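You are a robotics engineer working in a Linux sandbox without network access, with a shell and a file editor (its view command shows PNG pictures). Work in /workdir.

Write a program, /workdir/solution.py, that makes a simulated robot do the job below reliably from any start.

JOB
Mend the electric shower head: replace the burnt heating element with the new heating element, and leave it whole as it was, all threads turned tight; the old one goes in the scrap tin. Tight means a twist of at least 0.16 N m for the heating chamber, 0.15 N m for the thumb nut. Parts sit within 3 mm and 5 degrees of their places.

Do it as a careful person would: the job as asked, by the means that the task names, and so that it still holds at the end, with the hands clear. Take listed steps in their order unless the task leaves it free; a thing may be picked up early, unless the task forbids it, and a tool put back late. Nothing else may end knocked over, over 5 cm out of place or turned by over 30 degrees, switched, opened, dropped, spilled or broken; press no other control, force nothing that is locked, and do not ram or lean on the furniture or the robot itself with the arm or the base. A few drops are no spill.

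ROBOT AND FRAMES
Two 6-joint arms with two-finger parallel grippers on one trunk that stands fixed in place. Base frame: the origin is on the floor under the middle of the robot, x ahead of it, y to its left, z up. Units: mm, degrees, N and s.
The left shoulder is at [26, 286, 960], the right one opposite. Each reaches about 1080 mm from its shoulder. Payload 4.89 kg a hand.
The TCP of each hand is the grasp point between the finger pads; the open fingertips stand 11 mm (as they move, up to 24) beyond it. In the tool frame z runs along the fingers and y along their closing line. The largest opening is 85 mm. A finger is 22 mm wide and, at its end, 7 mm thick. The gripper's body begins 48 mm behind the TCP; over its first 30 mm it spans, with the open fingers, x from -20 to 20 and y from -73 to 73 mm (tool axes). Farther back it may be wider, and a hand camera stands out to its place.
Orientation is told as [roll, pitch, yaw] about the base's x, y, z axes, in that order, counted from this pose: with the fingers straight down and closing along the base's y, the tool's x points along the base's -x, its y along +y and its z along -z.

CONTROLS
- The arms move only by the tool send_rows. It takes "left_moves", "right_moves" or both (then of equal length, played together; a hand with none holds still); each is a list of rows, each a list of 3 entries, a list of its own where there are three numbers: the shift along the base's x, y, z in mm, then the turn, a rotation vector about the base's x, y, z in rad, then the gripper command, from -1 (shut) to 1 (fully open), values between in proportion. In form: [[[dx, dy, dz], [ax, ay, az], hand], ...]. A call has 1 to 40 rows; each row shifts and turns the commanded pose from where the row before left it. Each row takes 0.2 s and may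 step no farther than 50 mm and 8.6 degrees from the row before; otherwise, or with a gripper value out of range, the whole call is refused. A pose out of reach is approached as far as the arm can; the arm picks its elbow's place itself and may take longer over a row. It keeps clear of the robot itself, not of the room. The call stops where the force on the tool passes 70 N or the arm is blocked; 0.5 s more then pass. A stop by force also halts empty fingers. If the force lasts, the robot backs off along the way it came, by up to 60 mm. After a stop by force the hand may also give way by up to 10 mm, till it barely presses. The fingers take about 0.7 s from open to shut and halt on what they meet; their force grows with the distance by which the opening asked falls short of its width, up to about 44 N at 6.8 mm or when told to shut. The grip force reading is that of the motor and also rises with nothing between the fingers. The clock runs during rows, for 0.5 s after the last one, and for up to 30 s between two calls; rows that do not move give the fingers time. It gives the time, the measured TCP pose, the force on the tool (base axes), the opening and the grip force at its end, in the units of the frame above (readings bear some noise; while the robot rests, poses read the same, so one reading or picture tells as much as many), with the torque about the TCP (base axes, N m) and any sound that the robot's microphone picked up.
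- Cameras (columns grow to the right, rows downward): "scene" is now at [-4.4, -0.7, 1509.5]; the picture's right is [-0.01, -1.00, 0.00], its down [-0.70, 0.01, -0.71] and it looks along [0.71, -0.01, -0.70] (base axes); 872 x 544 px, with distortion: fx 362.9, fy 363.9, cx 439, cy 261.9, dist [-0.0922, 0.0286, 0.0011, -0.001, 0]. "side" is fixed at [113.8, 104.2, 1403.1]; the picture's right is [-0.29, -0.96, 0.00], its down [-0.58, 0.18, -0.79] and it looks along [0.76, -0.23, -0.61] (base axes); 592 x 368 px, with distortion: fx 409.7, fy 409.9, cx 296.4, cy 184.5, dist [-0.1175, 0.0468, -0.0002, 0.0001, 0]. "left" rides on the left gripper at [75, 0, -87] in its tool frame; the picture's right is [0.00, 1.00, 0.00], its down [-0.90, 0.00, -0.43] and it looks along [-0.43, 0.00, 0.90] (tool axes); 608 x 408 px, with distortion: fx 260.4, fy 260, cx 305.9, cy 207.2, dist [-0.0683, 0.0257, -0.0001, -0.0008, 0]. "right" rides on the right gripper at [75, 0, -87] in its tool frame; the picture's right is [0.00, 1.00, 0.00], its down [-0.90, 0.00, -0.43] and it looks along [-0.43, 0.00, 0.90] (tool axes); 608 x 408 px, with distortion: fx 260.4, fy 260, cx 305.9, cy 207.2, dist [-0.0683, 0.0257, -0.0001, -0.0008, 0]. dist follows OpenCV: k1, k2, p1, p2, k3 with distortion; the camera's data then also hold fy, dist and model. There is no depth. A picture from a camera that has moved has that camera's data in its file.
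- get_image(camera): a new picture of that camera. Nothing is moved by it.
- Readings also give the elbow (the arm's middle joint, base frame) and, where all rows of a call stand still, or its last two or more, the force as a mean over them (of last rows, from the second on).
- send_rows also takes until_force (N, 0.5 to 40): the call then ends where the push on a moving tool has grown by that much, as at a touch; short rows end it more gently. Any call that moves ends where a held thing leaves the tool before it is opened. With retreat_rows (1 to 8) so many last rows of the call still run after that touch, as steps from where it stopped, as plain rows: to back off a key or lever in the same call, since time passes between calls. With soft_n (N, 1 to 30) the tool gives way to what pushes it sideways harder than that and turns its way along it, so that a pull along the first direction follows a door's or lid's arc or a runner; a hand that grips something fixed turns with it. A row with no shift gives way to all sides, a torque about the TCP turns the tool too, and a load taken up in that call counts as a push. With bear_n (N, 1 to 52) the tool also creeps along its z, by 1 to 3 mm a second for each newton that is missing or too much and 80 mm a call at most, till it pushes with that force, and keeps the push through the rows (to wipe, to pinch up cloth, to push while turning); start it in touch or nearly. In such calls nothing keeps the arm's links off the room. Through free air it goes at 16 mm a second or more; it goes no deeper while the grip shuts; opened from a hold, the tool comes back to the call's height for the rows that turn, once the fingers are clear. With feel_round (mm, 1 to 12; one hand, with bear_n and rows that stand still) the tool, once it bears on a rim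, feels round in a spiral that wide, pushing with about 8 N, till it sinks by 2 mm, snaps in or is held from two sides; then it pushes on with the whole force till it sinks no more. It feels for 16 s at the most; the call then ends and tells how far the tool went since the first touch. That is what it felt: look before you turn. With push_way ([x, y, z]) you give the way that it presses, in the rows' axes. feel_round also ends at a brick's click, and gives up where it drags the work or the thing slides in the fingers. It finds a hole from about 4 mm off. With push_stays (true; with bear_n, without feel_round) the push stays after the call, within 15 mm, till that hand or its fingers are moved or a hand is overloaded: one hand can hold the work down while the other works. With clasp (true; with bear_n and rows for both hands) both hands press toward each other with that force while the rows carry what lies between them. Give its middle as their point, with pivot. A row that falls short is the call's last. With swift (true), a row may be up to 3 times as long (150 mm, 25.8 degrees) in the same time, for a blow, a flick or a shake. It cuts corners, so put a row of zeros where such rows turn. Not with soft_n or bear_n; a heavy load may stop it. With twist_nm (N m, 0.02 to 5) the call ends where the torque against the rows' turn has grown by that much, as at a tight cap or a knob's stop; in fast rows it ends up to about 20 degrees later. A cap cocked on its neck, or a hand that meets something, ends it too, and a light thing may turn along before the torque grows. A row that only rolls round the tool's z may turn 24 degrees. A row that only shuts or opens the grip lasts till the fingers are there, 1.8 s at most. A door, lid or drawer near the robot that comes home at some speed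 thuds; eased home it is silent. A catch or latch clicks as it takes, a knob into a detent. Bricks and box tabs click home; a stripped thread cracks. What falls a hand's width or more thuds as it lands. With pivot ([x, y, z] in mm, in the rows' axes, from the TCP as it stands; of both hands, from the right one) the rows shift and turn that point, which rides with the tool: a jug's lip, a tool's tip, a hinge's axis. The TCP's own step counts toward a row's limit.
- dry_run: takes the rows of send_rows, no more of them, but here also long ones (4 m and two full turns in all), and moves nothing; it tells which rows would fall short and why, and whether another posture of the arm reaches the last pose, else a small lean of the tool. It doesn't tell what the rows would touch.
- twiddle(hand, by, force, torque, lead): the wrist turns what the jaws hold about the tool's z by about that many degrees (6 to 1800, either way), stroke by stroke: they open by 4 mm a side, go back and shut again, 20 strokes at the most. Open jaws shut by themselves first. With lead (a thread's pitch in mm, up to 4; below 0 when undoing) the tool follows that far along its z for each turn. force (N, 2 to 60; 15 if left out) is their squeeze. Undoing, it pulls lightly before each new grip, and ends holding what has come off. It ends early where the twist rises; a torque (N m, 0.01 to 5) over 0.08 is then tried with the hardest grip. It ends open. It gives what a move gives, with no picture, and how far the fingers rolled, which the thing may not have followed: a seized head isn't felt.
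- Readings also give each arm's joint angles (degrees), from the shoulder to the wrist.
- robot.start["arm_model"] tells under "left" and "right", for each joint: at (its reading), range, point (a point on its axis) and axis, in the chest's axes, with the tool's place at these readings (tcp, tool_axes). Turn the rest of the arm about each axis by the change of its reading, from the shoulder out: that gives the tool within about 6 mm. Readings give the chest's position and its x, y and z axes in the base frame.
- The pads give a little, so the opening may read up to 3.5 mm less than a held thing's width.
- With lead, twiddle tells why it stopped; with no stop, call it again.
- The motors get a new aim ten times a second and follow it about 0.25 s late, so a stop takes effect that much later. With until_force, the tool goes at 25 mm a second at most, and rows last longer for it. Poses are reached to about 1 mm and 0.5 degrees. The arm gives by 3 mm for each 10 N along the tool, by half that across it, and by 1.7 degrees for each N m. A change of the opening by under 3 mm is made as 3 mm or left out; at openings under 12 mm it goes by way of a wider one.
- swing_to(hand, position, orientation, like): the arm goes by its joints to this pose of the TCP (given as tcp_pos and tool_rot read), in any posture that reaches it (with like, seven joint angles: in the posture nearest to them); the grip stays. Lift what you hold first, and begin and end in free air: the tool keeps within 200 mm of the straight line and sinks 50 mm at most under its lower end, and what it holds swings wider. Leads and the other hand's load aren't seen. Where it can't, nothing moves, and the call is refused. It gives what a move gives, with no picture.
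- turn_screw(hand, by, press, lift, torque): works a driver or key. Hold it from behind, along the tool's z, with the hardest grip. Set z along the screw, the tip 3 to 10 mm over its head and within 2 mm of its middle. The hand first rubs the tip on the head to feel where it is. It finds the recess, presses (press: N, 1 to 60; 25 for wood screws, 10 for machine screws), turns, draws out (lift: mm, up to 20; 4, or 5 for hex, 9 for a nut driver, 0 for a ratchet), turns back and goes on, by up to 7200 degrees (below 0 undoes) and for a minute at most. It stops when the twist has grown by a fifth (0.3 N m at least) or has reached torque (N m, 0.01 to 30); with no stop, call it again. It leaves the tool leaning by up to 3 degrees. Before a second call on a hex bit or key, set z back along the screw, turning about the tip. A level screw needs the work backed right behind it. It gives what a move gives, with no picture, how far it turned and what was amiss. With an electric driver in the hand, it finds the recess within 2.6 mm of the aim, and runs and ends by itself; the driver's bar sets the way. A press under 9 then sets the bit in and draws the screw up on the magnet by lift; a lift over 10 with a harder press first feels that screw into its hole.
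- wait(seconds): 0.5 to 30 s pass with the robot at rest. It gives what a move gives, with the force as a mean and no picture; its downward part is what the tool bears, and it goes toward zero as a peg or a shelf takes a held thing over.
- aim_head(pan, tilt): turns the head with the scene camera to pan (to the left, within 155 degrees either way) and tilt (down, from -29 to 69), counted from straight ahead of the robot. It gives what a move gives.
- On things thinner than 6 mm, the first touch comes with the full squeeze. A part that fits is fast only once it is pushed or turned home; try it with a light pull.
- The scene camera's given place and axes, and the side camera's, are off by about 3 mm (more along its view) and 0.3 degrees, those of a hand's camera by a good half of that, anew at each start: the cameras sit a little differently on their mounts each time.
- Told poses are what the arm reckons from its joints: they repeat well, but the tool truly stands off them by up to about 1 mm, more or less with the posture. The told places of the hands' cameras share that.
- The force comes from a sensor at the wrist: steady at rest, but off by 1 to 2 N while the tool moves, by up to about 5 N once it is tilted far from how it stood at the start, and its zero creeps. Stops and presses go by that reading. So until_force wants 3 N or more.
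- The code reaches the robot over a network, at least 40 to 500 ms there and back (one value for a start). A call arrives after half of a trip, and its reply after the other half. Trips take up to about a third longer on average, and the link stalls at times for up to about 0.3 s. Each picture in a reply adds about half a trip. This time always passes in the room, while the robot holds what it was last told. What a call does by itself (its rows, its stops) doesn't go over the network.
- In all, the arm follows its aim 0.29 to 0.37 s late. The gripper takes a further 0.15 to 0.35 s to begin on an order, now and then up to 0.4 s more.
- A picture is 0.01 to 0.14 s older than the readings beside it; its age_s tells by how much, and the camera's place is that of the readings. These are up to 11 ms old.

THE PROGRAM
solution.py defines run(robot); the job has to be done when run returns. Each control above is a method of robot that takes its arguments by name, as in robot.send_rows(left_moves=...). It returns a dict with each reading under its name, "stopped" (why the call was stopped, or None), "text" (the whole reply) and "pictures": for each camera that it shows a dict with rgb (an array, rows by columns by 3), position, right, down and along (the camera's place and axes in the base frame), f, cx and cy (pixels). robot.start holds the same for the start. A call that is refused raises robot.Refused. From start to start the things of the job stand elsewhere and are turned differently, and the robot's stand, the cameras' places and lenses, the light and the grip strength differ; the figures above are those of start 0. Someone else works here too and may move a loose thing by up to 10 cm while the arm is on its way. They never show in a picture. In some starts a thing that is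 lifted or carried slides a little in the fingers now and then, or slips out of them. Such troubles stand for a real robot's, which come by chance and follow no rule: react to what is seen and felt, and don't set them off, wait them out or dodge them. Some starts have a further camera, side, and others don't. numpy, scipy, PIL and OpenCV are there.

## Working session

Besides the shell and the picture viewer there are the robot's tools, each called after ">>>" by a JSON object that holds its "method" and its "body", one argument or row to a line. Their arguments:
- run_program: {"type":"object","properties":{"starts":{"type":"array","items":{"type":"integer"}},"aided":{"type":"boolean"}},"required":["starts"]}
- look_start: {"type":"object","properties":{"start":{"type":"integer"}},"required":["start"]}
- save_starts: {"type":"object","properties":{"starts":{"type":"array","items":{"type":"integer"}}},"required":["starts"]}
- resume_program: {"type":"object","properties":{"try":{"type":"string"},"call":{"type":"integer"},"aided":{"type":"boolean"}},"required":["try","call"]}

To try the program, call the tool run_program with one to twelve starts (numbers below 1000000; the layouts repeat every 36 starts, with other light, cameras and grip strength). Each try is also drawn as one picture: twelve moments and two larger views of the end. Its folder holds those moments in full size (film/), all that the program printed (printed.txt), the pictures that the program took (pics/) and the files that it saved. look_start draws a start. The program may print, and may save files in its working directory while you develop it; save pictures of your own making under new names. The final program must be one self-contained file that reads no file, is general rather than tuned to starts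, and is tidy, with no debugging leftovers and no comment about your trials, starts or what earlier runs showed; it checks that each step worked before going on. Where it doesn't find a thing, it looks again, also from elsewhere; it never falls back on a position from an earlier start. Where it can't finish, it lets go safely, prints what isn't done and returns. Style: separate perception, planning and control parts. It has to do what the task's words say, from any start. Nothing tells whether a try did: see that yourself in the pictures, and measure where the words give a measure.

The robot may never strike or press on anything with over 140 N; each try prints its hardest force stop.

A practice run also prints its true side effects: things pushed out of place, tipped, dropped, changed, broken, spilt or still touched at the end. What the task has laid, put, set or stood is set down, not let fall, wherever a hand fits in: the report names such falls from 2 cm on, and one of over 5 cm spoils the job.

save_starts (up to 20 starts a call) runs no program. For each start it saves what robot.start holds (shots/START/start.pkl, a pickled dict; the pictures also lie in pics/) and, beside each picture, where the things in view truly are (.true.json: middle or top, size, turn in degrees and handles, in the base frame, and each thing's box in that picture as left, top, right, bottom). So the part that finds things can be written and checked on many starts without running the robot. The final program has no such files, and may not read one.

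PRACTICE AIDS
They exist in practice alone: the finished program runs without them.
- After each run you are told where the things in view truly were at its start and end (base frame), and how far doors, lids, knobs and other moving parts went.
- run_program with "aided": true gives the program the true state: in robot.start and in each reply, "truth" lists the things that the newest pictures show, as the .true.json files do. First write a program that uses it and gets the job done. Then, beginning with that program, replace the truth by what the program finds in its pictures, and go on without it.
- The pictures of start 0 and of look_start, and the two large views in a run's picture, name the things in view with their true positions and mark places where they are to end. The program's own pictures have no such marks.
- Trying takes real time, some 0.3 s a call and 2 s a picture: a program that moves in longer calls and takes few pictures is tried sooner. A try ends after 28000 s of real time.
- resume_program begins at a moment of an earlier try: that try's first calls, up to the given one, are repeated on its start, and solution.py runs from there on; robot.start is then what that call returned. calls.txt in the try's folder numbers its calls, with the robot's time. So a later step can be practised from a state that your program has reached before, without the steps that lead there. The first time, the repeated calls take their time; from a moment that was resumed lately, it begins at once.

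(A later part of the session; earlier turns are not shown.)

```bash
cd /workdir && cat src/38_table.py src/40_kin.py src/45_plan.py
```

```text
EDGE_BLUR = 40.0    # how far the table's edge may be from where it is made out


def depth_behind_front(cells):
    """How far each cell of a patch lies behind the longest of its sides that face the robot."""
    hull = cv2.approxPolyDP(cv2.convexHull(cells.astype(np.float32)), 20.0, True)[:, 0]
    sides = np.roll(hull, -1, 0) - hull
    inward = sides[:, ::-1] * (-1, 1) / np.linalg.norm(sides, axis=1, keepdims=True)
    front = np.argmax(np.linalg.norm(sides, axis=1) * (np.sum(inward * hull, 1) > 0))
    return np.maximum((cells - hull[front]) @ inward[front], 0)


def stretches(share, least):
    """The cells where some share is over a limit, but for specks and thin strips, as labelled stretches."""
    return ndimage.label(ndimage.binary_opening(ndimage.uniform_filter(share, 3) > least, iterations=2))[0]


class TableMap:
    """Where the table is bare, and where something tall stands on it."""
    STEP = 5.0
    CELLS = grid((725, -175), 525, 975, STEP)

    def __init__(self):
        self.seen, self.wood, self.floor = np.zeros((3, *self.CELLS.shape[:2]))
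        self.bare = self.hull = self.top = self.room = None
        self.clutter = np.zeros((0, 4))

    def add(self, views):
        """Take in what some views show. The table's top is the hull of the largest stretch of wood, less the floor."""
        for view in views:
            pixels = view.project(np.dstack([self.CELLS, np.full(self.wood.shape, TABLE_Z)]))
            seen = view.read(view.map("clear"), pixels)
            self.seen += seen
            self.wood += view.read(view.map("wood"), pixels) * seen
            self.floor += view.read(view.map("floor"), pixels) * seen
        wood, floor = stretches(self.wood / (self.seen + 0.3), 0.42), stretches(self.floor / (self.seen + 0.3), 0.3)
        if not wood.any():
            raise Failure("the table is not in sight")
        self.bare = wood == 1 + np.argmax(np.bincount(wood.ravel())[1:])
        corners = cv2.convexHull(np.argwhere(self.bare)[:, ::-1].astype(np.int32))
        self.hull = cv2.fillConvexPoly(np.zeros(self.bare.shape, np.uint8), corners, 1) > 0
        self.top = self.bare | self.hull & ~np.isin(floor, floor[~self.hull & (floor > 0)])

    def depth_in(self, region):
        return ndimage.distance_transform_edt(region) * self.STEP

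    def sort_out(self, known):
        """Note as clutter (x, y, radius, top) what covers the table, but for known (xy, radius) things."""
        covered = self.top & ~self.bare & (self.wood + self.floor <= 0.6 * self.seen)     # wood in deep shadow looks like floor
        for xy, radius in known:
            covered &= np.linalg.norm(self.CELLS - xy, axis=2) > radius
        covered = ndimage.binary_opening(covered, iterations=2)
        self.room = self.depth_in(self.top & ~covered)
        inland = covered & (self.depth_in(self.top) > EDGE_BLUR)
        labels, count = ndimage.label(covered & (self.depth_in(~inland) < EDGE_BLUR))
        posts = [np.zeros((0, 4))]
        for label in range(1, count + 1):
            patch = labels == label
            cells = self.CELLS[::3, ::3][patch[::3, ::3]]
            heights = np.full(len(cells), CLUTTER_HEIGHT)
            if patch.sum() * self.STEP ** 2 > LEAFLET_AREA:
                heights = np.minimum(heights + LEAFLET_SLOPE * depth_behind_front(cells), LEAFLET_HEIGHT)
            posts.append(np.column_stack([cells, np.full(len(cells), 12.0), TABLE_Z + heights]))
        self.clutter = np.concatenate(posts)

    def room_at(self, places):
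        """Distance from each place to the table's edge or to clutter."""
        index = (np.reshape(places, (-1, 2)) - self.CELLS[0, 0]) / self.STEP
        return ndimage.map_coordinates(self.room, index.T, order=1)

    def tiles(self, side=TILE):
        """The middles of square tiles that cover the table, but for its very edge."""
        every = slice(None, None, int(side / self.STEP))
        return self.CELLS[every, every][ndimage.binary_erosion(self.hull, iterations=6)[every, every]]

# ======================================================================================
# Planning
# ======================================================================================

HEADROOM = 16.0     # kept between a hand, or what it holds, and a thing that it passes over
AMPLE = 50.0        # a gap so wide that a wider one is no better
CARRY_HEIGHT = STUD_TOP + HEADROOM + 4      # at which a held part's foot passes over all things
LIFTS = (0.0, 20.0, 45.0, 85.0, CARRY_HEIGHT)       # at which a part's way up from the table is checked
AT_EASE = np.array([4, 4, 14, 4, 4, 3])     # left of each joint's range in a pose that is aimed for
IN_PASSING = AT_EASE / 2
LINK_RADIUS = 46.0      # of the forearm and the wrist


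class Kinematics:
    """Closed-form model of one arm, in its elbow-up posture, and the balls that fill its shape."""

    def __init__(self, start, hand):
        model = start["arm_model"][hand]
        points = np.array(model["point"], float)
        axes = np.array(model["axis"], float)
        self.side = 1.0 if hand == "right" else -1.0
        self.shoulder = points[0] + np.array(start["chest position"])
        across = axes[1]
        flat = points - np.outer(points @ across, across)
        tool_z = axes[6] * self.side
        self.upper = np.linalg.norm(flat[3] - flat[1])
        self.fore = np.linalg.norm(flat[4] - flat[3])
        self.wrist = abs((points[6] - points[5]) @ axes[5])
        self.flange = (np.array(model["tcp"]) - points[5]) @ tool_z
        self.offset = (points[5] - points[0]) @ across
        self.limits = np.array(model["range"], float)[[0, 1, 3, 4, 5, 6]]
        self.limits[4] = (18, 162)      # beyond these, two axes of the wrist come into line

    def solve(self, positions, axes):
        """Joint angles (n by 6) and the arm's joints in space for n poses; NaN where out of reach."""
        positions, axes = np.reshape(positions, (-1, 3)), np.reshape(axes, (-1, 3, 3))
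        tool_x, tool_z = axes[:, :, 0], axes[:, :, 2]
        centre = positions - self.flange * tool_z
        rel = centre - self.shoulder
        with np.errstate(invalid="ignore", divide="ignore"):
            swing = np.arctan2(rel[:, 1], rel[:, 0]) - np.arcsin(self.offset / np.hypot(rel[:, 0], rel[:, 1]))
            out = np.stack([np.cos(swing), np.sin(swing), 0 * swing], 1)
            across = np.cross(UP, out)
            link = np.cross(tool_z, across)
            link /= np.linalg.norm(link, axis=1, keepdims=True)
            knee = centre - self.wrist * link
            far, high = np.sum((knee - self.shoulder) * out, 1), knee[:, 2] - self.shoulder[2]
            bend = np.arccos((far ** 2 + high ** 2 - self.upper ** 2 - self.fore ** 2) / (2 * self.upper * self.fore))
            lift = np.arctan2(far, high) - np.arctan2(self.fore * np.sin(bend), self.upper + self.fore * np.cos(bend))
            nod = lift + bend - np.arctan2(-link[:, 2], np.sum(link * out, 1))
            lean = np.arccos(self.side * np.sum(tool_z * across, 1))
        roll = self.side * np.arctan2(np.sum(np.cross(-link, tool_x) * tool_z, 1), -np.sum(link * tool_x, 1))
        angles = np.degrees(np.stack([self.side * swing, lift, bend, nod, lean, roll], 1))
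        elbow = self.shoulder + self.upper * (np.sin(lift)[:, None] * out + np.cos(lift)[:, None] * UP)
        return angles, dict(across=across * self.side, elbow=elbow, knee=knee, link=link, centre=centre)

    def reaches(self, positions, axes, spare=AT_EASE):
        """Whether each pose is reached with every joint so far short of its end."""
        angles, _ = self.solve(positions, axes)
        with np.errstate(invalid="ignore"):
            return np.all((angles > self.limits[:, 0] + spare) & (angles < self.limits[:, 1] - spare), 1)

    def drawn_in(self, pose):
        """A pose shifted level toward the shoulder till it is reached; unchanged if that does not help."""
        shifts = np.outer(np.arange(0, 300, 4), at(heading(bearing(self.shoulder - pose.position)), 0))
        return pose.shifted(shifts[np.argmax(self.reaches(pose.position + shifts, [pose.axes] * len(shifts)))])

    def wrist_angle(self, pose):
        """The last joint's angle, counted as a turn about the tool's z."""
        return float(self.solve(pose.position, pose.axes)[0][0, 5] * self.side)

    def glide(self, start, goal, step):
        """Poses at even steps from one pose to another, rolling the way round that the last joint allows."""
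        normal = np.cross(start.axes[:, 2], goal.axes[:, 2])
        angle = np.arctan2(np.linalg.norm(normal), start.axes[:, 2] @ goal.axes[:, 2])
        swing = normal / max(np.linalg.norm(normal), 1e-9) * angle
        roll = bearing((start.axes.T @ Rotation.from_rotvec(-swing).as_matrix() @ goal.axes)[:, 0])
        roll += 360 * np.round(np.nan_to_num(self.wrist_angle(goal) - self.wrist_angle(start) - roll) / 360)
        shift = goal.position - start.position
        count = int(np.ceil(max(np.linalg.norm(shift) / step, np.hypot(np.degrees(angle), roll) / 8.3, 1)))
        return [Pose(start.position + shift * share,
                     Rotation.from_rotvec(swing * share).as_matrix() @ start.axes @ turn(UP, roll * share))
                for share in np.arange(1, count + 1) / count]

    def balls(self, positions, axes, opening, grasp=None):
        """Centres (n by m by 3) and radii (m) of balls that cover the arm, its hand and what it holds."""
        positions, axes = np.reshape(positions, (-1, 3)), np.reshape(axes, (-1, 3, 3))
        _, j = self.solve(positions, axes)
        tool_z, across = axes[:, :, 2], j["across"]
        links = [(self.shoulder + 138 * across, j["elbow"] + 138 * across, 62, 8),
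                 (j["elbow"] + 150 * across, j["elbow"] - 20 * across, 84, 4),
                 (j["elbow"] + 7 * across, j["knee"] - 127 * across, LINK_RADIUS, 10),
                 (j["knee"] - 145 * across, j["knee"], LINK_RADIUS, 5),
                 (j["knee"] - 25 * j["link"], j["centre"], LINK_RADIUS, 4),
                 (j["centre"] - 25 * tool_z, j["centre"] + 95 * tool_z, LINK_RADIUS, 4)]
        centres = [a + (b - a) * t for a, b, _, n in links for t in np.linspace(0, 1, n)]
        radii = [r for _, _, r, n in links for _ in range(n)]
        hand = np.concatenate([hand_balls(opening), grasp.balls()]) if grasp else hand_balls(opening)
        in_space = positions[:, None] + np.einsum("nij,mj->nmi", axes, hand[:, :3])
        return np.concatenate([np.stack(centres, 1), in_space], 1), np.concatenate([radii, hand[:, 3]])


def hand_balls(opening):
    """Balls (x, y, z, radius in the tool's frame) that cover the gripper and its camera."""
    half, tip = opening / 2, finger_reach(opening)
    balls = [(0, 0, -118, 42), (0, 0, -92, 40), (0, 0, -72, 28), (52, 0, -112, 20), (78, 0, -96, 24),
             (-42, -10, -118, 20), (-42, 10, -118, 20), (-42, -10, -98, 20), (-42, 10, -98, 20)]
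    for side in (-1, 1):
        balls += [(x, side * (half + 4), tip - z, 7) for x in (-6, 6) for z in (6, 18, 30)]
        balls += [(x, side * (half + 12), tip - 48, 14) for x in (-7, 7)]
        balls += [(0, side * (half * 0.5 + 36), -42, 17), (0, side * (half * 0.25 + 44), -68, 19)]
    return np.array(balls, float)



def gaps_to_posts(centres, radii, posts):
    """For each pose, the least gap between its balls and some upright cylinders, or AMPLE if it is wider."""
    gaps, spans = np.full(len(centres), AMPLE), radii[:, None] + AMPLE
    lows, highs = centres.min(0, initial=np.inf) - spans, centres.max(0, initial=-np.inf) + spans
    for ball, radius, low, high in zip(centres.swapaxes(0, 1), radii, lows, highs):
        near = posts[np.all((posts[:, :2] + posts[:, 2:3] > low[:2]) & (posts[:, :2] - posts[:, 2:3] < high[:2]), 1) & (posts[:, 3] > low[2])]
        if len(near):
            aside, above = cdist(ball[:, :2], near[:, :2]) - near[:, 2], ball[:, 2:] - near[:, 3]
            gap = np.where((aside > 0) & (above > 0), np.sqrt(aside ** 2 + above ** 2), np.maximum(aside, above))
            gaps = np.minimum(gaps, gap.min(1) - radius)
    return gaps


def gaps_to_balls(centres, radii, other_centres, other_radii):
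    gaps = cdist(centres.reshape(-1, 3), other_centres.reshape(-1, 3)).reshape(*centres.shape[:2], -1)
    return (gaps - radii[:, None] - other_radii).min((1, 2))


def unpacked(poses):
    return np.array([pose.position for pose in poses]), np.array([pose.axes for pose in poses])


def way_up(grasp, pose, yaw):
    """The tool's poses, with some yaw, as it lifts a part from a pose."""
    return [grasp.around(pose.raised(lift), yaw) for lift in LIFTS]


def stand_off(hold, share=1.0):
    """A pose on the left hand's line of approach to the pipe. At its far end, the hand is higher than the head."""
    return hold.advanced(-90 * share).raised(60 * share)


class Planner:
    """Chooses poses and ways that an arm reaches, and that keep it clear of the things and of the other arm."""
    ARM_GAP = 8.0       # wanted between the two arms on top of what is wanted between an arm and a thing

    def __init__(self, layout, arms):
        self.layout, self.left, self.right = layout, arms["left"], arms["right"]
        self.tried_places = []

    def outward(self, xy):
        """The way from the right shoulder to a place."""
        return bearing(xy - self.right.model.shoulder[:2])

    def in_reach(self, xy, height):
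        """Whether the upright right hand gets so high over a place."""
        return bool(self.right.model.reaches(at(xy, TABLE_Z + height), tool_axes(self.outward(xy)))[0])

    def within_reach(self, xy, height):
        """The nearest place to another over which the upright right hand gets so high."""
        return self.right.model.drawn_in(Pose.upright(xy, TABLE_Z + height, self.outward(xy))).position[:2]

    def gaps(self, arm, poses, opening, grasp=None, but=(), spare=AT_EASE):
        """The room round the arm, and round what it holds, in each pose; far below zero if out of reach."""
        positions, axes = unpacked(poses)
        gaps = np.full(len(poses), -999.0)
        good = arm.model.reaches(positions, axes, spare)
        if good.any():
            centres, radii = arm.model.balls(positions[good], axes[good], opening, grasp)
            other = self.left if arm is self.right else self.right
            gaps[good] = np.min([gaps_to_posts(centres, radii, self.layout.obstacles(but)),
                                 gaps_to_balls(centres, radii, *other.balls()) - self.ARM_GAP,
                                 (centres[..., 2] - radii)[:, radii >= LINK_RADIUS].min(1) - TABLE_Z], 0)
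        return gaps

    def ways(self, arm, goal, grasp):
        """Ways to a pose, as their corners, the lowest first. A long way leads over all that can be shifted."""
        start = arm.pose
        if distance(start.position, goal.position) < 25:
            yield [goal]
        over_all = TABLE_Z + self.layout.tallest + HEADROOM + (grasp.foot[2] if grasp else finger_reach(0))
        for z in np.arange(over_all, TABLE_Z + 380, 20.0):
            up, over = start.at_least(z), goal.at_least(z)
            for between in ([], [Pose(up.position, goal.axes)], [Pose(over.position, start.axes)]):
                yield [arm.model.drawn_in(corner) for corner in (up, *between, over)] + [goal]

    def route(self, arm, goal, grasp=None, wanted=14.0):
        """Corners of a way through free air to a pose, or None."""
        start = arm.pose
        at_start, at_goal = self.gaps(arm, [start, goal], arm.opening, grasp, spare=IN_PASSING)
        for least in (wanted, wanted / 3) if at_goal > 0 else ():
            for corners in self.ways(arm, goal, grasp):
                poses = [pose for a, b in zip([start] + corners, corners) for pose in arm.model.glide(a, b, 12.0)]
                from_ends = cdist([pose.position for pose in poses], [start.position, goal.position])
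                needed = np.minimum((0.1 * from_ends + (max(at_start, -30), at_goal)).min(1) - 1, least)
                if np.all(self.gaps(arm, poses, arm.opening, grasp, spare=IN_PASSING) >= needed):
                    return corners
        return None

    def best_yaw(self, poses_at, opening, grasp=None, but=(), yaws=None, prefer=None):
        """The right hand's yaw whose poses, as poses_at(yaw) gives them, leave room, near a preferred one; and that room."""
        prefer = self.right.pose.yaw if prefer is None else prefer
        yaws = prefer + np.arange(-180.0, 180.0, 15.0) if yaws is None else np.asarray(yaws, float)
        poses = [pose for yaw in yaws for pose in poses_at(yaw)]
        gaps = self.gaps(self.right, poses, opening, grasp, but).reshape(len(yaws), -1).min(1)
        best = np.argmax(np.minimum(gaps, 16.0) - np.abs(wrap(yaws - prefer)) / 45.0)
        return float(yaws[best]), float(gaps[best])

    def way_to_take(self, part, spot, prefer):
        """The grasp and the yaw to take a part with, and the room that they leave. Upright fingers are preferred."""
        pose = self.layout.pose_of(part)
        if spot.tilt == LYING:
            leans = (RING_LEAN, 90.0, -90.0, 60.0, 120.0, -120.0) if part in RINGS else (60.0, -60.0, 78.0, -78.0)
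            options = [(lean, [pose.yaw + 180 * (lean < 0)]) for lean in leans]
        elif spot.tilt == UPSIDE_DOWN:
            options = [(-150.0, None)]
        elif spot.base:
            options = [(0.0, [spot.yaw, spot.yaw + 180])]
        else:
            options = [(lean, None) for lean in (0.0, 15.0, 25.0, 35.0)]

        def poses_at(grasp, yaw):
            taking, *lifting = way_up(grasp, pose, yaw)
            return [taking, *(map(self.right.model.drawn_in, lifting) if spot.tilt == LYING else lifting)]

        found = []
        for lean, yaws in options:
            grasp = Grasp.planned(part, lean)
            yaw, room = self.best_yaw(partial(poses_at, grasp), self.right.opening, but=(part,), yaws=yaws, prefer=prefer)
            found.append((min(room, 16.0) - 14.0 * bool(lean) - 10.0 * grasp.lays, grasp, yaw, room))
        return max(found, key=lambda entry: entry[0])[1:]

    def can_lift(self, part, spot):
        """Whether the left arm is out of a part's way up from a spot."""
        centres, radii = self.left.balls()
        return gaps_to_posts(centres[None], radii, np.array([[*spot.xy, part.radius, TABLE_Z + CARRY_HEIGHT + part.height]]))[0] > 10

    def turned_back(self, xy):
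        """The yaw from which the upright right hand has most room to turn clockwise over a place."""
        pose = Pose.upright(xy, TABLE_Z + STUD_TOP, self.outward(xy))
        return pose.yaw + self.right.model.wrist_angle(pose) + WRIST_RANGE

    def lookout(self, xy, side, grasp):
        """A pose from which the right hand's camera sees a place from above and from some side, or None."""
        yaw = self.outward(xy) + side
        poses = [Pose.upright(xy - back * heading(yaw), TABLE_Z + height, yaw)
                 for back in (30, 90, 150, 210) for height in (220, 280)]
        gaps = self.gaps(self.right, poses, self.right.opening, grasp)
        return next((pose for pose, gap in zip(poses, gaps) if gap > 20), None)

    def waiting_pose(self, grasp):
        """A pose of the right hand over the head."""
        xy, z = self.layout.head.xy, TABLE_Z + CARRY_HEIGHT + (grasp.foot[2] if grasp else finger_reach(0))
        yaw, _ = self.best_yaw(lambda yaw: [Pose.upright(xy, z, yaw)], self.right.opening, grasp)
        return Pose.upright(xy, z, yaw)

    def work_poses(self):
        """Poses of the right hand that span its work at the head."""
        grasp = Grasp.planned(CHAMBER)
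        return [grasp.over(self.layout.head.xy, CHAMBER.seat + lift, yaw) for lift in (0, 50, 100) for yaw in range(0, 360, 20)]

    def hold_poses(self, right_poses, spare=AT_EASE):
        """Poses in which the left hand takes the pipe and leaves room for some poses of the right hand, the best first."""
        head, model = self.layout.head, self.left.model
        pipe, across, grip = at(heading(head.yaw), 0), at(heading(head.yaw + 90), 0), head.point(PIPE_GRIP, 0, PIPE_HEIGHT)
        options = list(product(range(-12, 66, 4), range(-48, 49, 8), (0, 180)))
        poses = [Pose.upright(grip, grip[2] + 13.0, head.yaw + flip).turned(across, lean, grip).turned(pipe, roll, grip)
                 for lean, roll, flip in options]
        ways = [stand_off(pose, share) for share in (0, 0.15, 0.3, 0.5, 1) for pose in poses]
        good = np.flatnonzero(model.reaches(*unpacked(ways), spare * (1, 1, 1, 1, 1, 4)).reshape(5, -1).all(0))
        balls, radii = model.balls(*unpacked(ways), PIPE_OPENING)
        balls, posts = balls.reshape(5, len(poses), -1, 3)[:, good], self.layout.obstacles(but=("pipe",))
        right_balls, right_radii = self.right.model.balls(*unpacked(right_poses), CHAMBER.width + 16)
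        to_things = np.min([gaps_to_posts(stage, radii, posts) for stage in balls], 0)
        to_table = (balls[..., 2] - radii).min((0, 2)) - TABLE_Z
        found = []
        for index in np.flatnonzero((to_things > 4) & (to_table > 1)):
            to_right = gaps_to_balls(balls[::2, index], radii, right_balls, np.tile(right_radii, len(right_poses))).min()
            lean, roll, _ = options[good[index]]
            if to_right > 8:
                room = min(to_things[index], 18) + min(to_table[index], 8) + min(to_right, 26)
                found.append((room - abs(roll) / 5 - abs(lean - 50) / 10, poses[good[index]]))
        return [pose for _, pose in sorted(found, key=lambda pair: -pair[0])]

    def can_work(self):
        """Whether both hands can do their share where the head is, also if it creeps a little."""
        return (self.in_reach(self.layout.head.xy, CARRY_HEIGHT + FACE.hang)
                and bool(self.hold_poses(self.work_poses(), 1.5 * AT_EASE)))

    def work_spot(self, arm, hold, wanted):
        """A spot near a wanted place to which a hand can bring the head from a hold, and where both hands can work."""
        layout, there = self.layout, copy(self)
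        others = layout.obstacles(but=("head",))
        changes = product(grid((0, 0), 120, 120, 15).reshape(-1, 2), range(-48, 49, 12))
        for shift, turn_by in sorted(changes, key=lambda change: np.linalg.norm(change[0]) + 1.5 * abs(change[1])):
            spot = Spot(wanted + shift, layout.head.yaw + turn_by)
            there.layout, end = replace(layout, head=spot), layout.head.carries(hold, spot)
            way_out = [stand_off(end, share) for share in (0, 0.3, 1)] if arm is self.left else [end, end.raised(40)]
            outline = spot.pose.point([(0, 0, 0), (-60, 0, 0), (PIPE_GRIP, 0, 0)])
            if (gaps_to_posts(outline[None], np.array([BODY_RADIUS, 16, 24]), others)[0] > 8
                    and layout.table.room_at(spot.xy)[0] > 60
                    and there.gaps(arm, way_out, PIPE_OPENING, but=("pipe", NUT, SEAL)).min() > 3 and there.can_work()):
                return spot
        raise Failure("there is no place at which both hands reach the shower head")

    def can_leave(self, rest):
        """Whether the right arm is out of the left one's way from the pipe to its rest."""
        left, away = self.left, stand_off(self.left.aim)
        way = left.model.glide(left.aim, away, 20.0) + left.model.glide(away, rest, 40.0)
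        centres, radii = left.model.balls(*unpacked(way), PIPE_OPENING)
        return np.nanmin(gaps_to_balls(centres, radii, *self.right.balls())) > 20

    def way_to_pipe(self, right_poses):
        """The best pose to hold the pipe in, and the left hand's way to its stand-off."""
        for pose in self.hold_poses(right_poses):
            corners = self.route(self.left, stand_off(pose), wanted=35.0)
            if corners:
                return pose, corners
        raise Failure("the left hand cannot reach the shower head's pipe")

    def resting_place(self, grasp):
        """A free place near the head, not tried before and off the way to its pipe, with the yaw to set a part down in."""
        part, head = grasp.part, self.layout.head
        places = grid(head.xy, 324, 324, 12).reshape(-1, 2)
        kept_free = [(*xy, 10) for xy in self.tried_places + [head.point(along, 0, 0)[:2] for along in (120, 150, 180)]]
        posts = np.concatenate([self.layout.obstacles()[:, :3], kept_free])
        room = np.minimum((cdist(places, posts[:, :2]) - posts[:, 2]).min(1), self.layout.table.room_at(places) - 15)
        reach = np.linalg.norm(places - self.right.model.shoulder[:2], axis=1)
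        cost = np.linalg.norm(places - head.xy, axis=1) + np.maximum(reach - 820, 0)

        def poses_at(xy, yaw):
            pose = part.pose_on(grasp.spot(xy, yaw))
            again = way_up(Grasp.planned(part, RING_LEAN), pose, pose.yaw + 180) if grasp.lays else []
            return way_up(grasp, pose, yaw) + again

        for margin, wanted in ((42, 15), (30, 10), (18, 6)):
            free = np.flatnonzero(room > part.radius + margin)
            for xy in places[free[np.argsort(cost[free])]][:250]:
                if self.in_reach(xy, CARRY_HEIGHT + part.hang + 1):
                    yaw, gap = self.best_yaw(partial(poses_at, xy), part.width + 26, grasp)
                    if gap > wanted:
                        self.tried_places.append(xy)
                        return xy, yaw
        raise Failure(f"there is no free place for the {part.name}")

    def tin_pose(self, grasp):
        """A pose that lays the held element, leaning far over, on the tin's floor."""
        tin, found = self.layout.tin, []
        for lean, way, flip in product(range(20, 56, 5), range(-90, 91, 15), (0, 180)):
            outward = self.outward(tin.xy) + way
            foot = at(tin.xy + 18 * heading(outward), TABLE_Z + TIN_FLOOR + 6)
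            pose = grasp.around(Pose(foot, turn(UP, outward) @ turn(LEFTWARD, -lean)), outward + flip)
            gap = self.gaps(self.right, [pose, pose.raised(35), pose.raised(70)], grasp.part.width + 14, grasp).min()
            found.append((min(gap, 14.0) * 2 - abs(lean - 40) / 2 - abs(way) / 15 - flip / 90, gap, pose))
        _, gap, pose = max(found, key=lambda entry: entry[0])
        if gap < 1:
            raise Blocked("the scrap tin is out of reach")
        return pose
```

```bash
cd /workdir && cat src/50_control.py && sed -n 1,230p src/60_job.py
```

```text
# ======================================================================================
# Control
# ======================================================================================

class Arm:
    """Moves one arm and its fingers, and gives its readings."""
    GIVE = 0.3      # mm for each N along the tool
    SLACK = 1.3     # how far the measured pose may be from the commanded one in free air

    def __init__(self, rig, hand):
        self.rig, self.hand = rig, hand
        self.model = Kinematics(rig.readings, hand)
        self.aim, self.asked = self.pose, self.opening
        self.held_width = None
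        self.idle_lift = self.idle_twist = 0.0

    def _reading(self, name):
        return self.rig.readings[f"{self.hand}_{name}"]

    @property
    def pose(self):
        return Pose(np.array(self._reading("tcp_pos"), float), tool_axes(*self._reading("tool_rot")[::-1]))

    @property
    def opening(self):
        return float(self._reading("gripper_width"))

    @property
    def lift(self):
        """The upward force on the tool."""
        return self._reading("wrist_force")[2] - self.idle_lift

    @property
    def twist(self):
        """The torque on the tool about the vertical."""
        return self._reading("ft_torque")[2] - self.idle_twist

    def tare(self):
        """Take the force and torque in free air as zero."""
        self.rest()
        self.idle_lift, self.idle_twist = self._reading("wrist_force")[2], self._reading("ft_torque")[2]

    def balls(self):
        centres, radii = self.model.balls(self.pose.position, self.pose.axes, self.opening)
        return centres[0], radii

    def send(self, steps, still=0, **options):
        """Run steps of (shift, rotation vector), then rest for some rows. Returns why it stopped, or None."""
        fingers = float(np.clip(self.asked / 42.5 - 1, -1, 1))
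        steps = list(steps) + [(np.zeros(3), np.zeros(3))] * still
        for first in range(0, len(steps), 40):
            batch = steps[first:first + 40]
            rows = [[shift.tolist(), rotation.tolist(), fingers] for shift, rotation in batch]
            reply = self.rig.call("send_rows", **{f"{self.hand}_moves": rows}, **options)
            stopped = reply["stopped"] or next((name for name in reply if "out of reach" in name), None)
            self._note(batch, stopped, options)
            if self.held_width and not self._holds(self.held_width):
                self.held_width = None
                raise Setback(f"what the {self.hand} hand held has slipped out")
            if stopped:
                return stopped
        return None

    def _note(self, steps, stopped, options):
        """Keep track of the commanded pose, which the measured one follows only roughly."""
        start, seen = self.aim, self.pose
        for shift, rotation in steps:
            self.aim = Pose(self.aim.position + shift, Rotation.from_rotvec(rotation).as_matrix() @ self.aim.axes)
        line = self.aim.position - start.position
        if stopped and "row's line" in stopped and line.any():
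            self.aim = start.shifted(line * ((seen.position - start.position) @ line) / (line @ line))
        elif stopped or not self.held_width and np.linalg.norm(seen.position - self.aim.position) > self.SLACK:
            self.aim = seen
        elif "bear_n" in options:
            self.aim = self.aim.raised(seen.position[2] - self.GIVE * options["bear_n"] - self.aim.position[2])

    def follow(self, poses, **options):
        steps = [(b.position - a.position, Rotation.from_matrix(b.axes @ a.axes.T).as_rotvec())
                 for a, b in zip([self.aim] + poses, poses)]
        return self.send(steps, **options)

    def move(self, corners, step=45.0):
        """Go through free air along straight lines, pausing at each corner."""
        poses, here = [], self.aim
        for corner in corners:
            if np.linalg.norm(corner.position - here.position) + 100 * np.abs(corner.axes - here.axes).max() > 0.3:
                poses += ([here] if poses else []) + self.model.glide(here, corner, step)
                here = corner
        stopped = self.follow(poses)
        if not stopped and np.linalg.norm(self.pose.position - here.position) > self.SLACK:
            self.aim = self.pose
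            stopped = self.follow(self.model.glide(self.aim, here, step))
        if stopped:
            raise Blocked(f"the {self.hand} hand was stopped on its way")

    def feel(self, goal, force, step=5.0):
        """Go slowly toward a pose, and tell whether something was touched on the way."""
        return bool(self.follow(self.model.glide(self.aim, goal, step), until_force=force))

    def nudge(self, height, step=1.5, still=2):
        """Raise (or lower) the commanded pose, whatever load the tool bears."""
        count = max(int(np.ceil(abs(height) / step)), 1)
        self.send([(UP * height / count, np.zeros(3))] * count, still)

    def ease(self):
        """Rise or sink till the tool hardly pushes or pulls."""
        for _ in range(5):
            if abs(self.lift) > 2.0:
                self.nudge(1.4 * self.GIVE * self.lift, 3.0, 3)

    def untwist(self):
        """Turn till the tool hardly twists."""
        self.rest()
        for _ in range(8):
            if abs(self.twist) > 0.06:
                self.roll(1.5 * np.sign(self.twist), still=3)

    def tug(self):
        """Pull lightly at what the fingers hold, and tell whether it is fast."""
        start = self.pose.position[2]
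        for _ in range(8):
            self.nudge(1.5, still=3)
            if self.lift < -3.5:
                self.ease()
                return True
            if self.pose.position[2] > start + 3.5:
                break
        return False

    def roll(self, degrees, rise=0.0, step=22.0, **options):
        """Turn the upright tool about the vertical, anticlockwise as seen from above. Returns why it stopped, or None."""
        count = max(int(np.ceil(abs(degrees) / step)), 1)
        return self.send([(UP * rise / count, UP * np.radians(degrees) / count)] * count, **options)

    def roll_room(self):
        """How far the upright tool can still turn clockwise (below zero) and anticlockwise."""
        wrist = self.model.wrist_angle(self.pose)
        return wrist - WRIST_RANGE, wrist + WRIST_RANGE

    def rest(self):
        """Stand still for a moment, so that the force readings are steady."""
        self.send([], still=3)

    def open(self, opening):
        self.asked, self.held_width = min(opening, 85.0), None
        if abs(self.opening - self.asked) > 2:
            self.send([], still=2)

    def grip(self, width, squeeze=0.0):
        """Shut the fingers, and tell whether they hold something of that width."""
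        self.asked = squeeze
        self.send([], still=2)
        self.held_width = width if self._holds(width) else None
        return bool(self.held_width)

    def _holds(self, width):
        return max(width - 4.5, self.asked + 1.2) < self.opening < width + 2.5


class Rig:
    """The robot, with its latest readings, its arms and its cameras."""

    def __init__(self, robot):
        self.robot, self.readings = robot, dict(robot.start)
        self.arms = {hand: Arm(self, hand) for hand in ("left", "right")}
        self.mount = np.zeros(6)
        self.heard = ""

    def call(self, control, **arguments):
        reply = getattr(self.robot, control)(**arguments)
        self.readings.update(reply)
        self.heard += str(reply.get("heard") or "")
        return reply

    def view(self, camera, picture):
        arms = {hand: (arm.pose, arm.opening, *arm.balls()) for hand, arm in self.arms.items()}
        view = View(picture, arms, camera if camera in arms else None)
        return view.correct(self.mount) if camera == "right" else view

    def first_views(self):
        return [self.view(camera, picture) for camera, picture in self.robot.start["pictures"].items()]

    def look(self, camera):
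        return self.view(camera, self.call("get_image", camera=camera)["pictures"][camera])

    def face(self, xy):
        """Turn the scene camera toward a place on the table."""
        sight = at(xy, TABLE_Z) - self.robot.start["pictures"]["scene"]["position"]
        self.call("aim_head", pan=bearing(sight), tilt=min(bearing((np.hypot(*sight[:2]), -sight[2])), 65.0))


# ======================================================================================
# The job
# ======================================================================================

class Bench:
    """The robot at its table: it gets the hands about, and keeps track of where the things are."""
    LEFT_REST = Pose.upright((450, 420), 1080, 0)
    OVERVIEW = 305.0    # height of the TCP over the table at which the hand passes over everything
    HOVER = 42.0        # height of the TCP over a thing that is looked at

    def __init__(self, robot):
        self.rig = Rig(robot)
        self.left, self.right = self.rig.arms["left"], self.rig.arms["right"]
        self.layout = Layout(TableMap())
        self.planner = Planner(self.layout, self.rig.arms)
        self.grasp = None
        self.attempt = 0

    # ---- getting about ----

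    def go(self, goal):
        """Take the right hand, with what it holds, through free air to a pose."""
        corners = self.planner.route(self.right, goal, self.grasp)
        if corners is None:
            raise Blocked("the right hand has no free way")
        self.right.move(corners, 32.0 if self.grasp else 45.0)

    def go_left(self, goal):
        """Take the left hand to a pose high over the table."""
        self.left.move(self.planner.route(self.left, goal, wanted=35.0) or [goal])

    def rise(self, height, step=15.0):
        """Take the right hand straight up to a height over the table."""
        self.right.move([self.right.aim.at_least(TABLE_Z + height)], step)

    def foot_height(self):
        """Of the held part, over the table."""
        return self.right.pose.point(self.grasp.foot)[2] - TABLE_Z

    def hold_head(self):
        """Take the head by its pipe, while the right hand's camera watches from above."""
        before, pose = copy(self.layout.head), self.near_pipe(self.planner.work_poses())
        self.close_on_pipe(self.see_head(self.look()) and before.carries(pose, self.layout.head))

    def shift_head(self, wanted):
        """Slide the head to a place, or as near to it as both hands can work, with the right hand out of the way."""
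        head, left = self.layout.head, self.left
        self.go(self.planner.lookout(self.layout.tin.xy, 0, self.grasp) or self.right.aim)
        if not left.held_width:
            self.close_on_pipe(self.near_pipe([self.right.pose]))
        spot = self.planner.work_spot(left, left.aim, wanted)
        left.move([head.carries(left.aim, spot)], 4.0)
        head.move_to(spot)
        self.release_head()

    def shift_head_from(self, part, xy):
        """Slide the head away if a part at some place may lean on it or be hemmed in by it, and tell whether that was so."""
        head = self.layout.head
        close = distance(xy, head.xy) < BODY_RADIUS + part.radius + 30
        if close:
            self.shift_head(head.xy + 45 * heading(bearing(head.xy - xy)))
        return close

    def near_pipe(self, right_poses):
        """Bring the open left hand near the pipe, and give the pose to take it in."""
        self.left.open(PIPE_OPENING)
        pose, corners = self.planner.way_to_pipe(right_poses)
        self.left.move(corners)
        return pose

    def close_on_pipe(self, pose):
        if not pose or self.left.feel(pose, 12.0) or not self.left.grip(2 * PIPE_RADIUS):
            self.release_head()
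            self.seek_head()
            raise Setback("the shower head's pipe was not where it had been")

    def release_head(self):
        """Let go of the pipe, and take the left hand away. Its way is free while the right hand is over the head."""
        left = self.left
        if left.held_width or left.opening < PIPE_OPENING:
            left.open(PIPE_OPENING)
        if left.pose.position[2] < TABLE_Z + STUD_TOP + HEADROOM:
            if not self.planner.can_leave(self.LEFT_REST):
                with suppress(Blocked):
                    self.go(self.planner.waiting_pose(self.grasp))
            left.move([stand_off(left.aim)], 15.0)
        self.go_left(self.LEFT_REST)

    # ---- looking ----

    def look(self):
        """A view from the right hand. It also tells how a held part sits in the fingers."""
        view = self.rig.look("right")
        if self.grasp:
            self.grasp = find_held(view, self.grasp) or self.grasp
            return view.past(self.grasp)
        return view

    def views_of(self, xy, sides):
        """Views of a place from above, from one side after another."""
        for side in sides:
            pose = self.planner.lookout(xy, side, self.grasp)
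            if pose and self.planner.route(self.right, pose, self.grasp):
                self.go(pose)
                yield self.look()

    def seek(self, name, near, find, uncover=lambda: None):
        """Look for a thing round a place, again once that is uncovered, and then all over the table.

        find(view, tiles) gives its spot or None."""
        tiles = self.layout.table.tiles()
        elsewhere = sorted(self.layout.table.tiles(4 * TILE), key=lambda xy: distance(xy, near))
        for count, xy in enumerate([near, near] + elsewhere):
            if count == 1:
                uncover()
                self.release_head()
            for view in self.views_of(xy, ((0, 100, -100), (180, 50, -50), (0,))[min(count, 2)]):
                spot = find(view, tiles[np.linalg.norm(tiles - xy, axis=1) < (150 if count == 0 else 220)])
                if spot:
                    return spot
        raise Failure(f"the {name} is nowhere to be seen")

    def seek_thing(self, name, shape, spot):
        others = self.layout.places(but=spot)
        spot.move_to(self.seek(name, spot.xy, lambda view, tiles: find_within([view], shape, tiles, others)))

    def seek_head(self):
        head, fitted = self.layout.head, self.layout.fitted
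        head.move_to(self.seek("shower head", head.xy, lambda view, tiles: find_head(view, tiles, fitted)))

    def seek_part(self, part, near):
        """Find a part that is somewhere on the table, or on the spray face. What one view shows, another has to bear out."""
        layout = self.layout

        def spot_in(view, tiles):
            on_face = FACE in layout.fitted and distance(view.tool.position, layout.head.xy) < 200
            return find_part(view.between(layout.posts()), part, tiles) or on_face and find_on_face(view, part, layout.head)

        def find(view, tiles):
            first = spot_in(view, tiles)
            for other in self.views_of(first.xy, (-70, 70, 180, -30, 30)) if first else ():
                second = spot_in(other, [first.xy])
                if second and second.tilt == first.tilt and distance(first.xy, second.xy) < 10:
                    return second
            return None

        layout.take(part)
        layout.laid[part] = self.seek(part.name, near, find, partial(self.shift_head_from, part, near))

    def see_head(self, view):
        """Correct the head's place, and tell whether it is seen there."""
        seen = find_near(view, with_pipe(self.layout.fitted), self.layout.head)
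        if seen:
            self.layout.head.move_to(seen)
        return bool(seen)

    def hover(self, shape, spot, pose_over):
        """Bring the right hand over a thing, correct its place, and tell whether it is seen there."""
        for _ in range(3):
            self.go(pose_over())
            seen = find_near(self.look(), shape, spot)
            if not seen or spot.move_to(seen) < 5.0:
                return bool(seen)
        return False

    def survey(self):
        """Find the table and the things on it."""
        layout, table = self.layout, self.layout.table
        views = self.rig.first_views()
        table.add(views)
        head = find_within(views, head_shape(layout.fitted), table.tiles())
        middle = head.xy if head else table.tiles().mean(0)
        outward = self.planner.outward(middle)
        self.left.move([self.LEFT_REST])
        self.right.move([Pose.upright(middle - 130 * heading(outward), TABLE_Z + self.OVERVIEW, outward)])
        self.rig.face(middle)
        views += [self.rig.look("scene"), self.look()]
        table.add(views[-2:])
        layout.head = find_within(views, head_shape(layout.fitted), table.tiles()) or Spot(middle)
        layout.block = find_within(views, BLOCK, table.tiles(), layout.places()) or Spot(middle)
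        layout.tin = find_within(views, TIN, table.tiles(), layout.places()) or Spot(middle)
        layout.map_clutter()
        self.seek_head()
        self.measure_head()
        self.seek_thing("spare element", BLOCK, layout.block)
        self.seek_thing("scrap tin", TIN, layout.tin)
        layout.map_clutter()

    def measure_head(self):
        """Look at the head from all round, which also tells how the camera sits on the hand."""
        layout, head, views = self.layout, self.layout.head, []
        over, middle = self.planner.within_reach(head.xy, 225), self.planner.outward(head.xy) - 10
        for height, side in ((220, -45), (220, 135), (160, 45), (160, -135)):
            self.go(Pose.upright(over, TABLE_Z + height, middle + side))
            views.append(self.look())
        layout.table.add(views)
        views = [view for view in views if self.see_head(view)]
        if len(views) < 3:
            raise Setback("the shower head was not seen from all round")
        spot, self.rig.mount = calibrate(views, head, layout.fitted)
        head.move_to(spot)

    def see_in_tin(self):
        """Whether something lies in the scrap tin, as seen from where the hand is or else from other sides."""
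        tin = self.layout.tin
        for view in chain([self.look()], self.views_of(tin.xy, (0, 60, -60))):
            seen = find_near(view, TIN, tin)
            if seen and lies_in_tin(view, seen):
                return True
        return False

    def see_seated(self, part):
        """How far over its seat in the head a part is, as seen from where the hand is or else from other sides; or None."""
        head = self.layout.head
        rises = (find_seated(view, head, part) for view in chain([self.look()], self.views_of(head.xy, (70, -70))))
        return next((rise for rise in rises if rise is not None), None)

    def locate(self, part):
        """Find a part that has got away below the right hand."""
        layout, xy = self.layout, self.right.pose.position[:2]
        rise = self.see_seated(part) if distance(xy, layout.head.xy) < 30 else None
        if rise is not None and rise > part.thread - 4:
            layout.fitted.append(part)
        elif part is NEW and distance(xy, layout.block.xy) < 30 and find_near(self.look(), SPARE, layout.block):
            layout.in_block.append(part)
        elif part is OLD and distance(xy, layout.tin.xy) < 150 and self.see_in_tin():
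            layout.in_tin.append(part)
        else:
```

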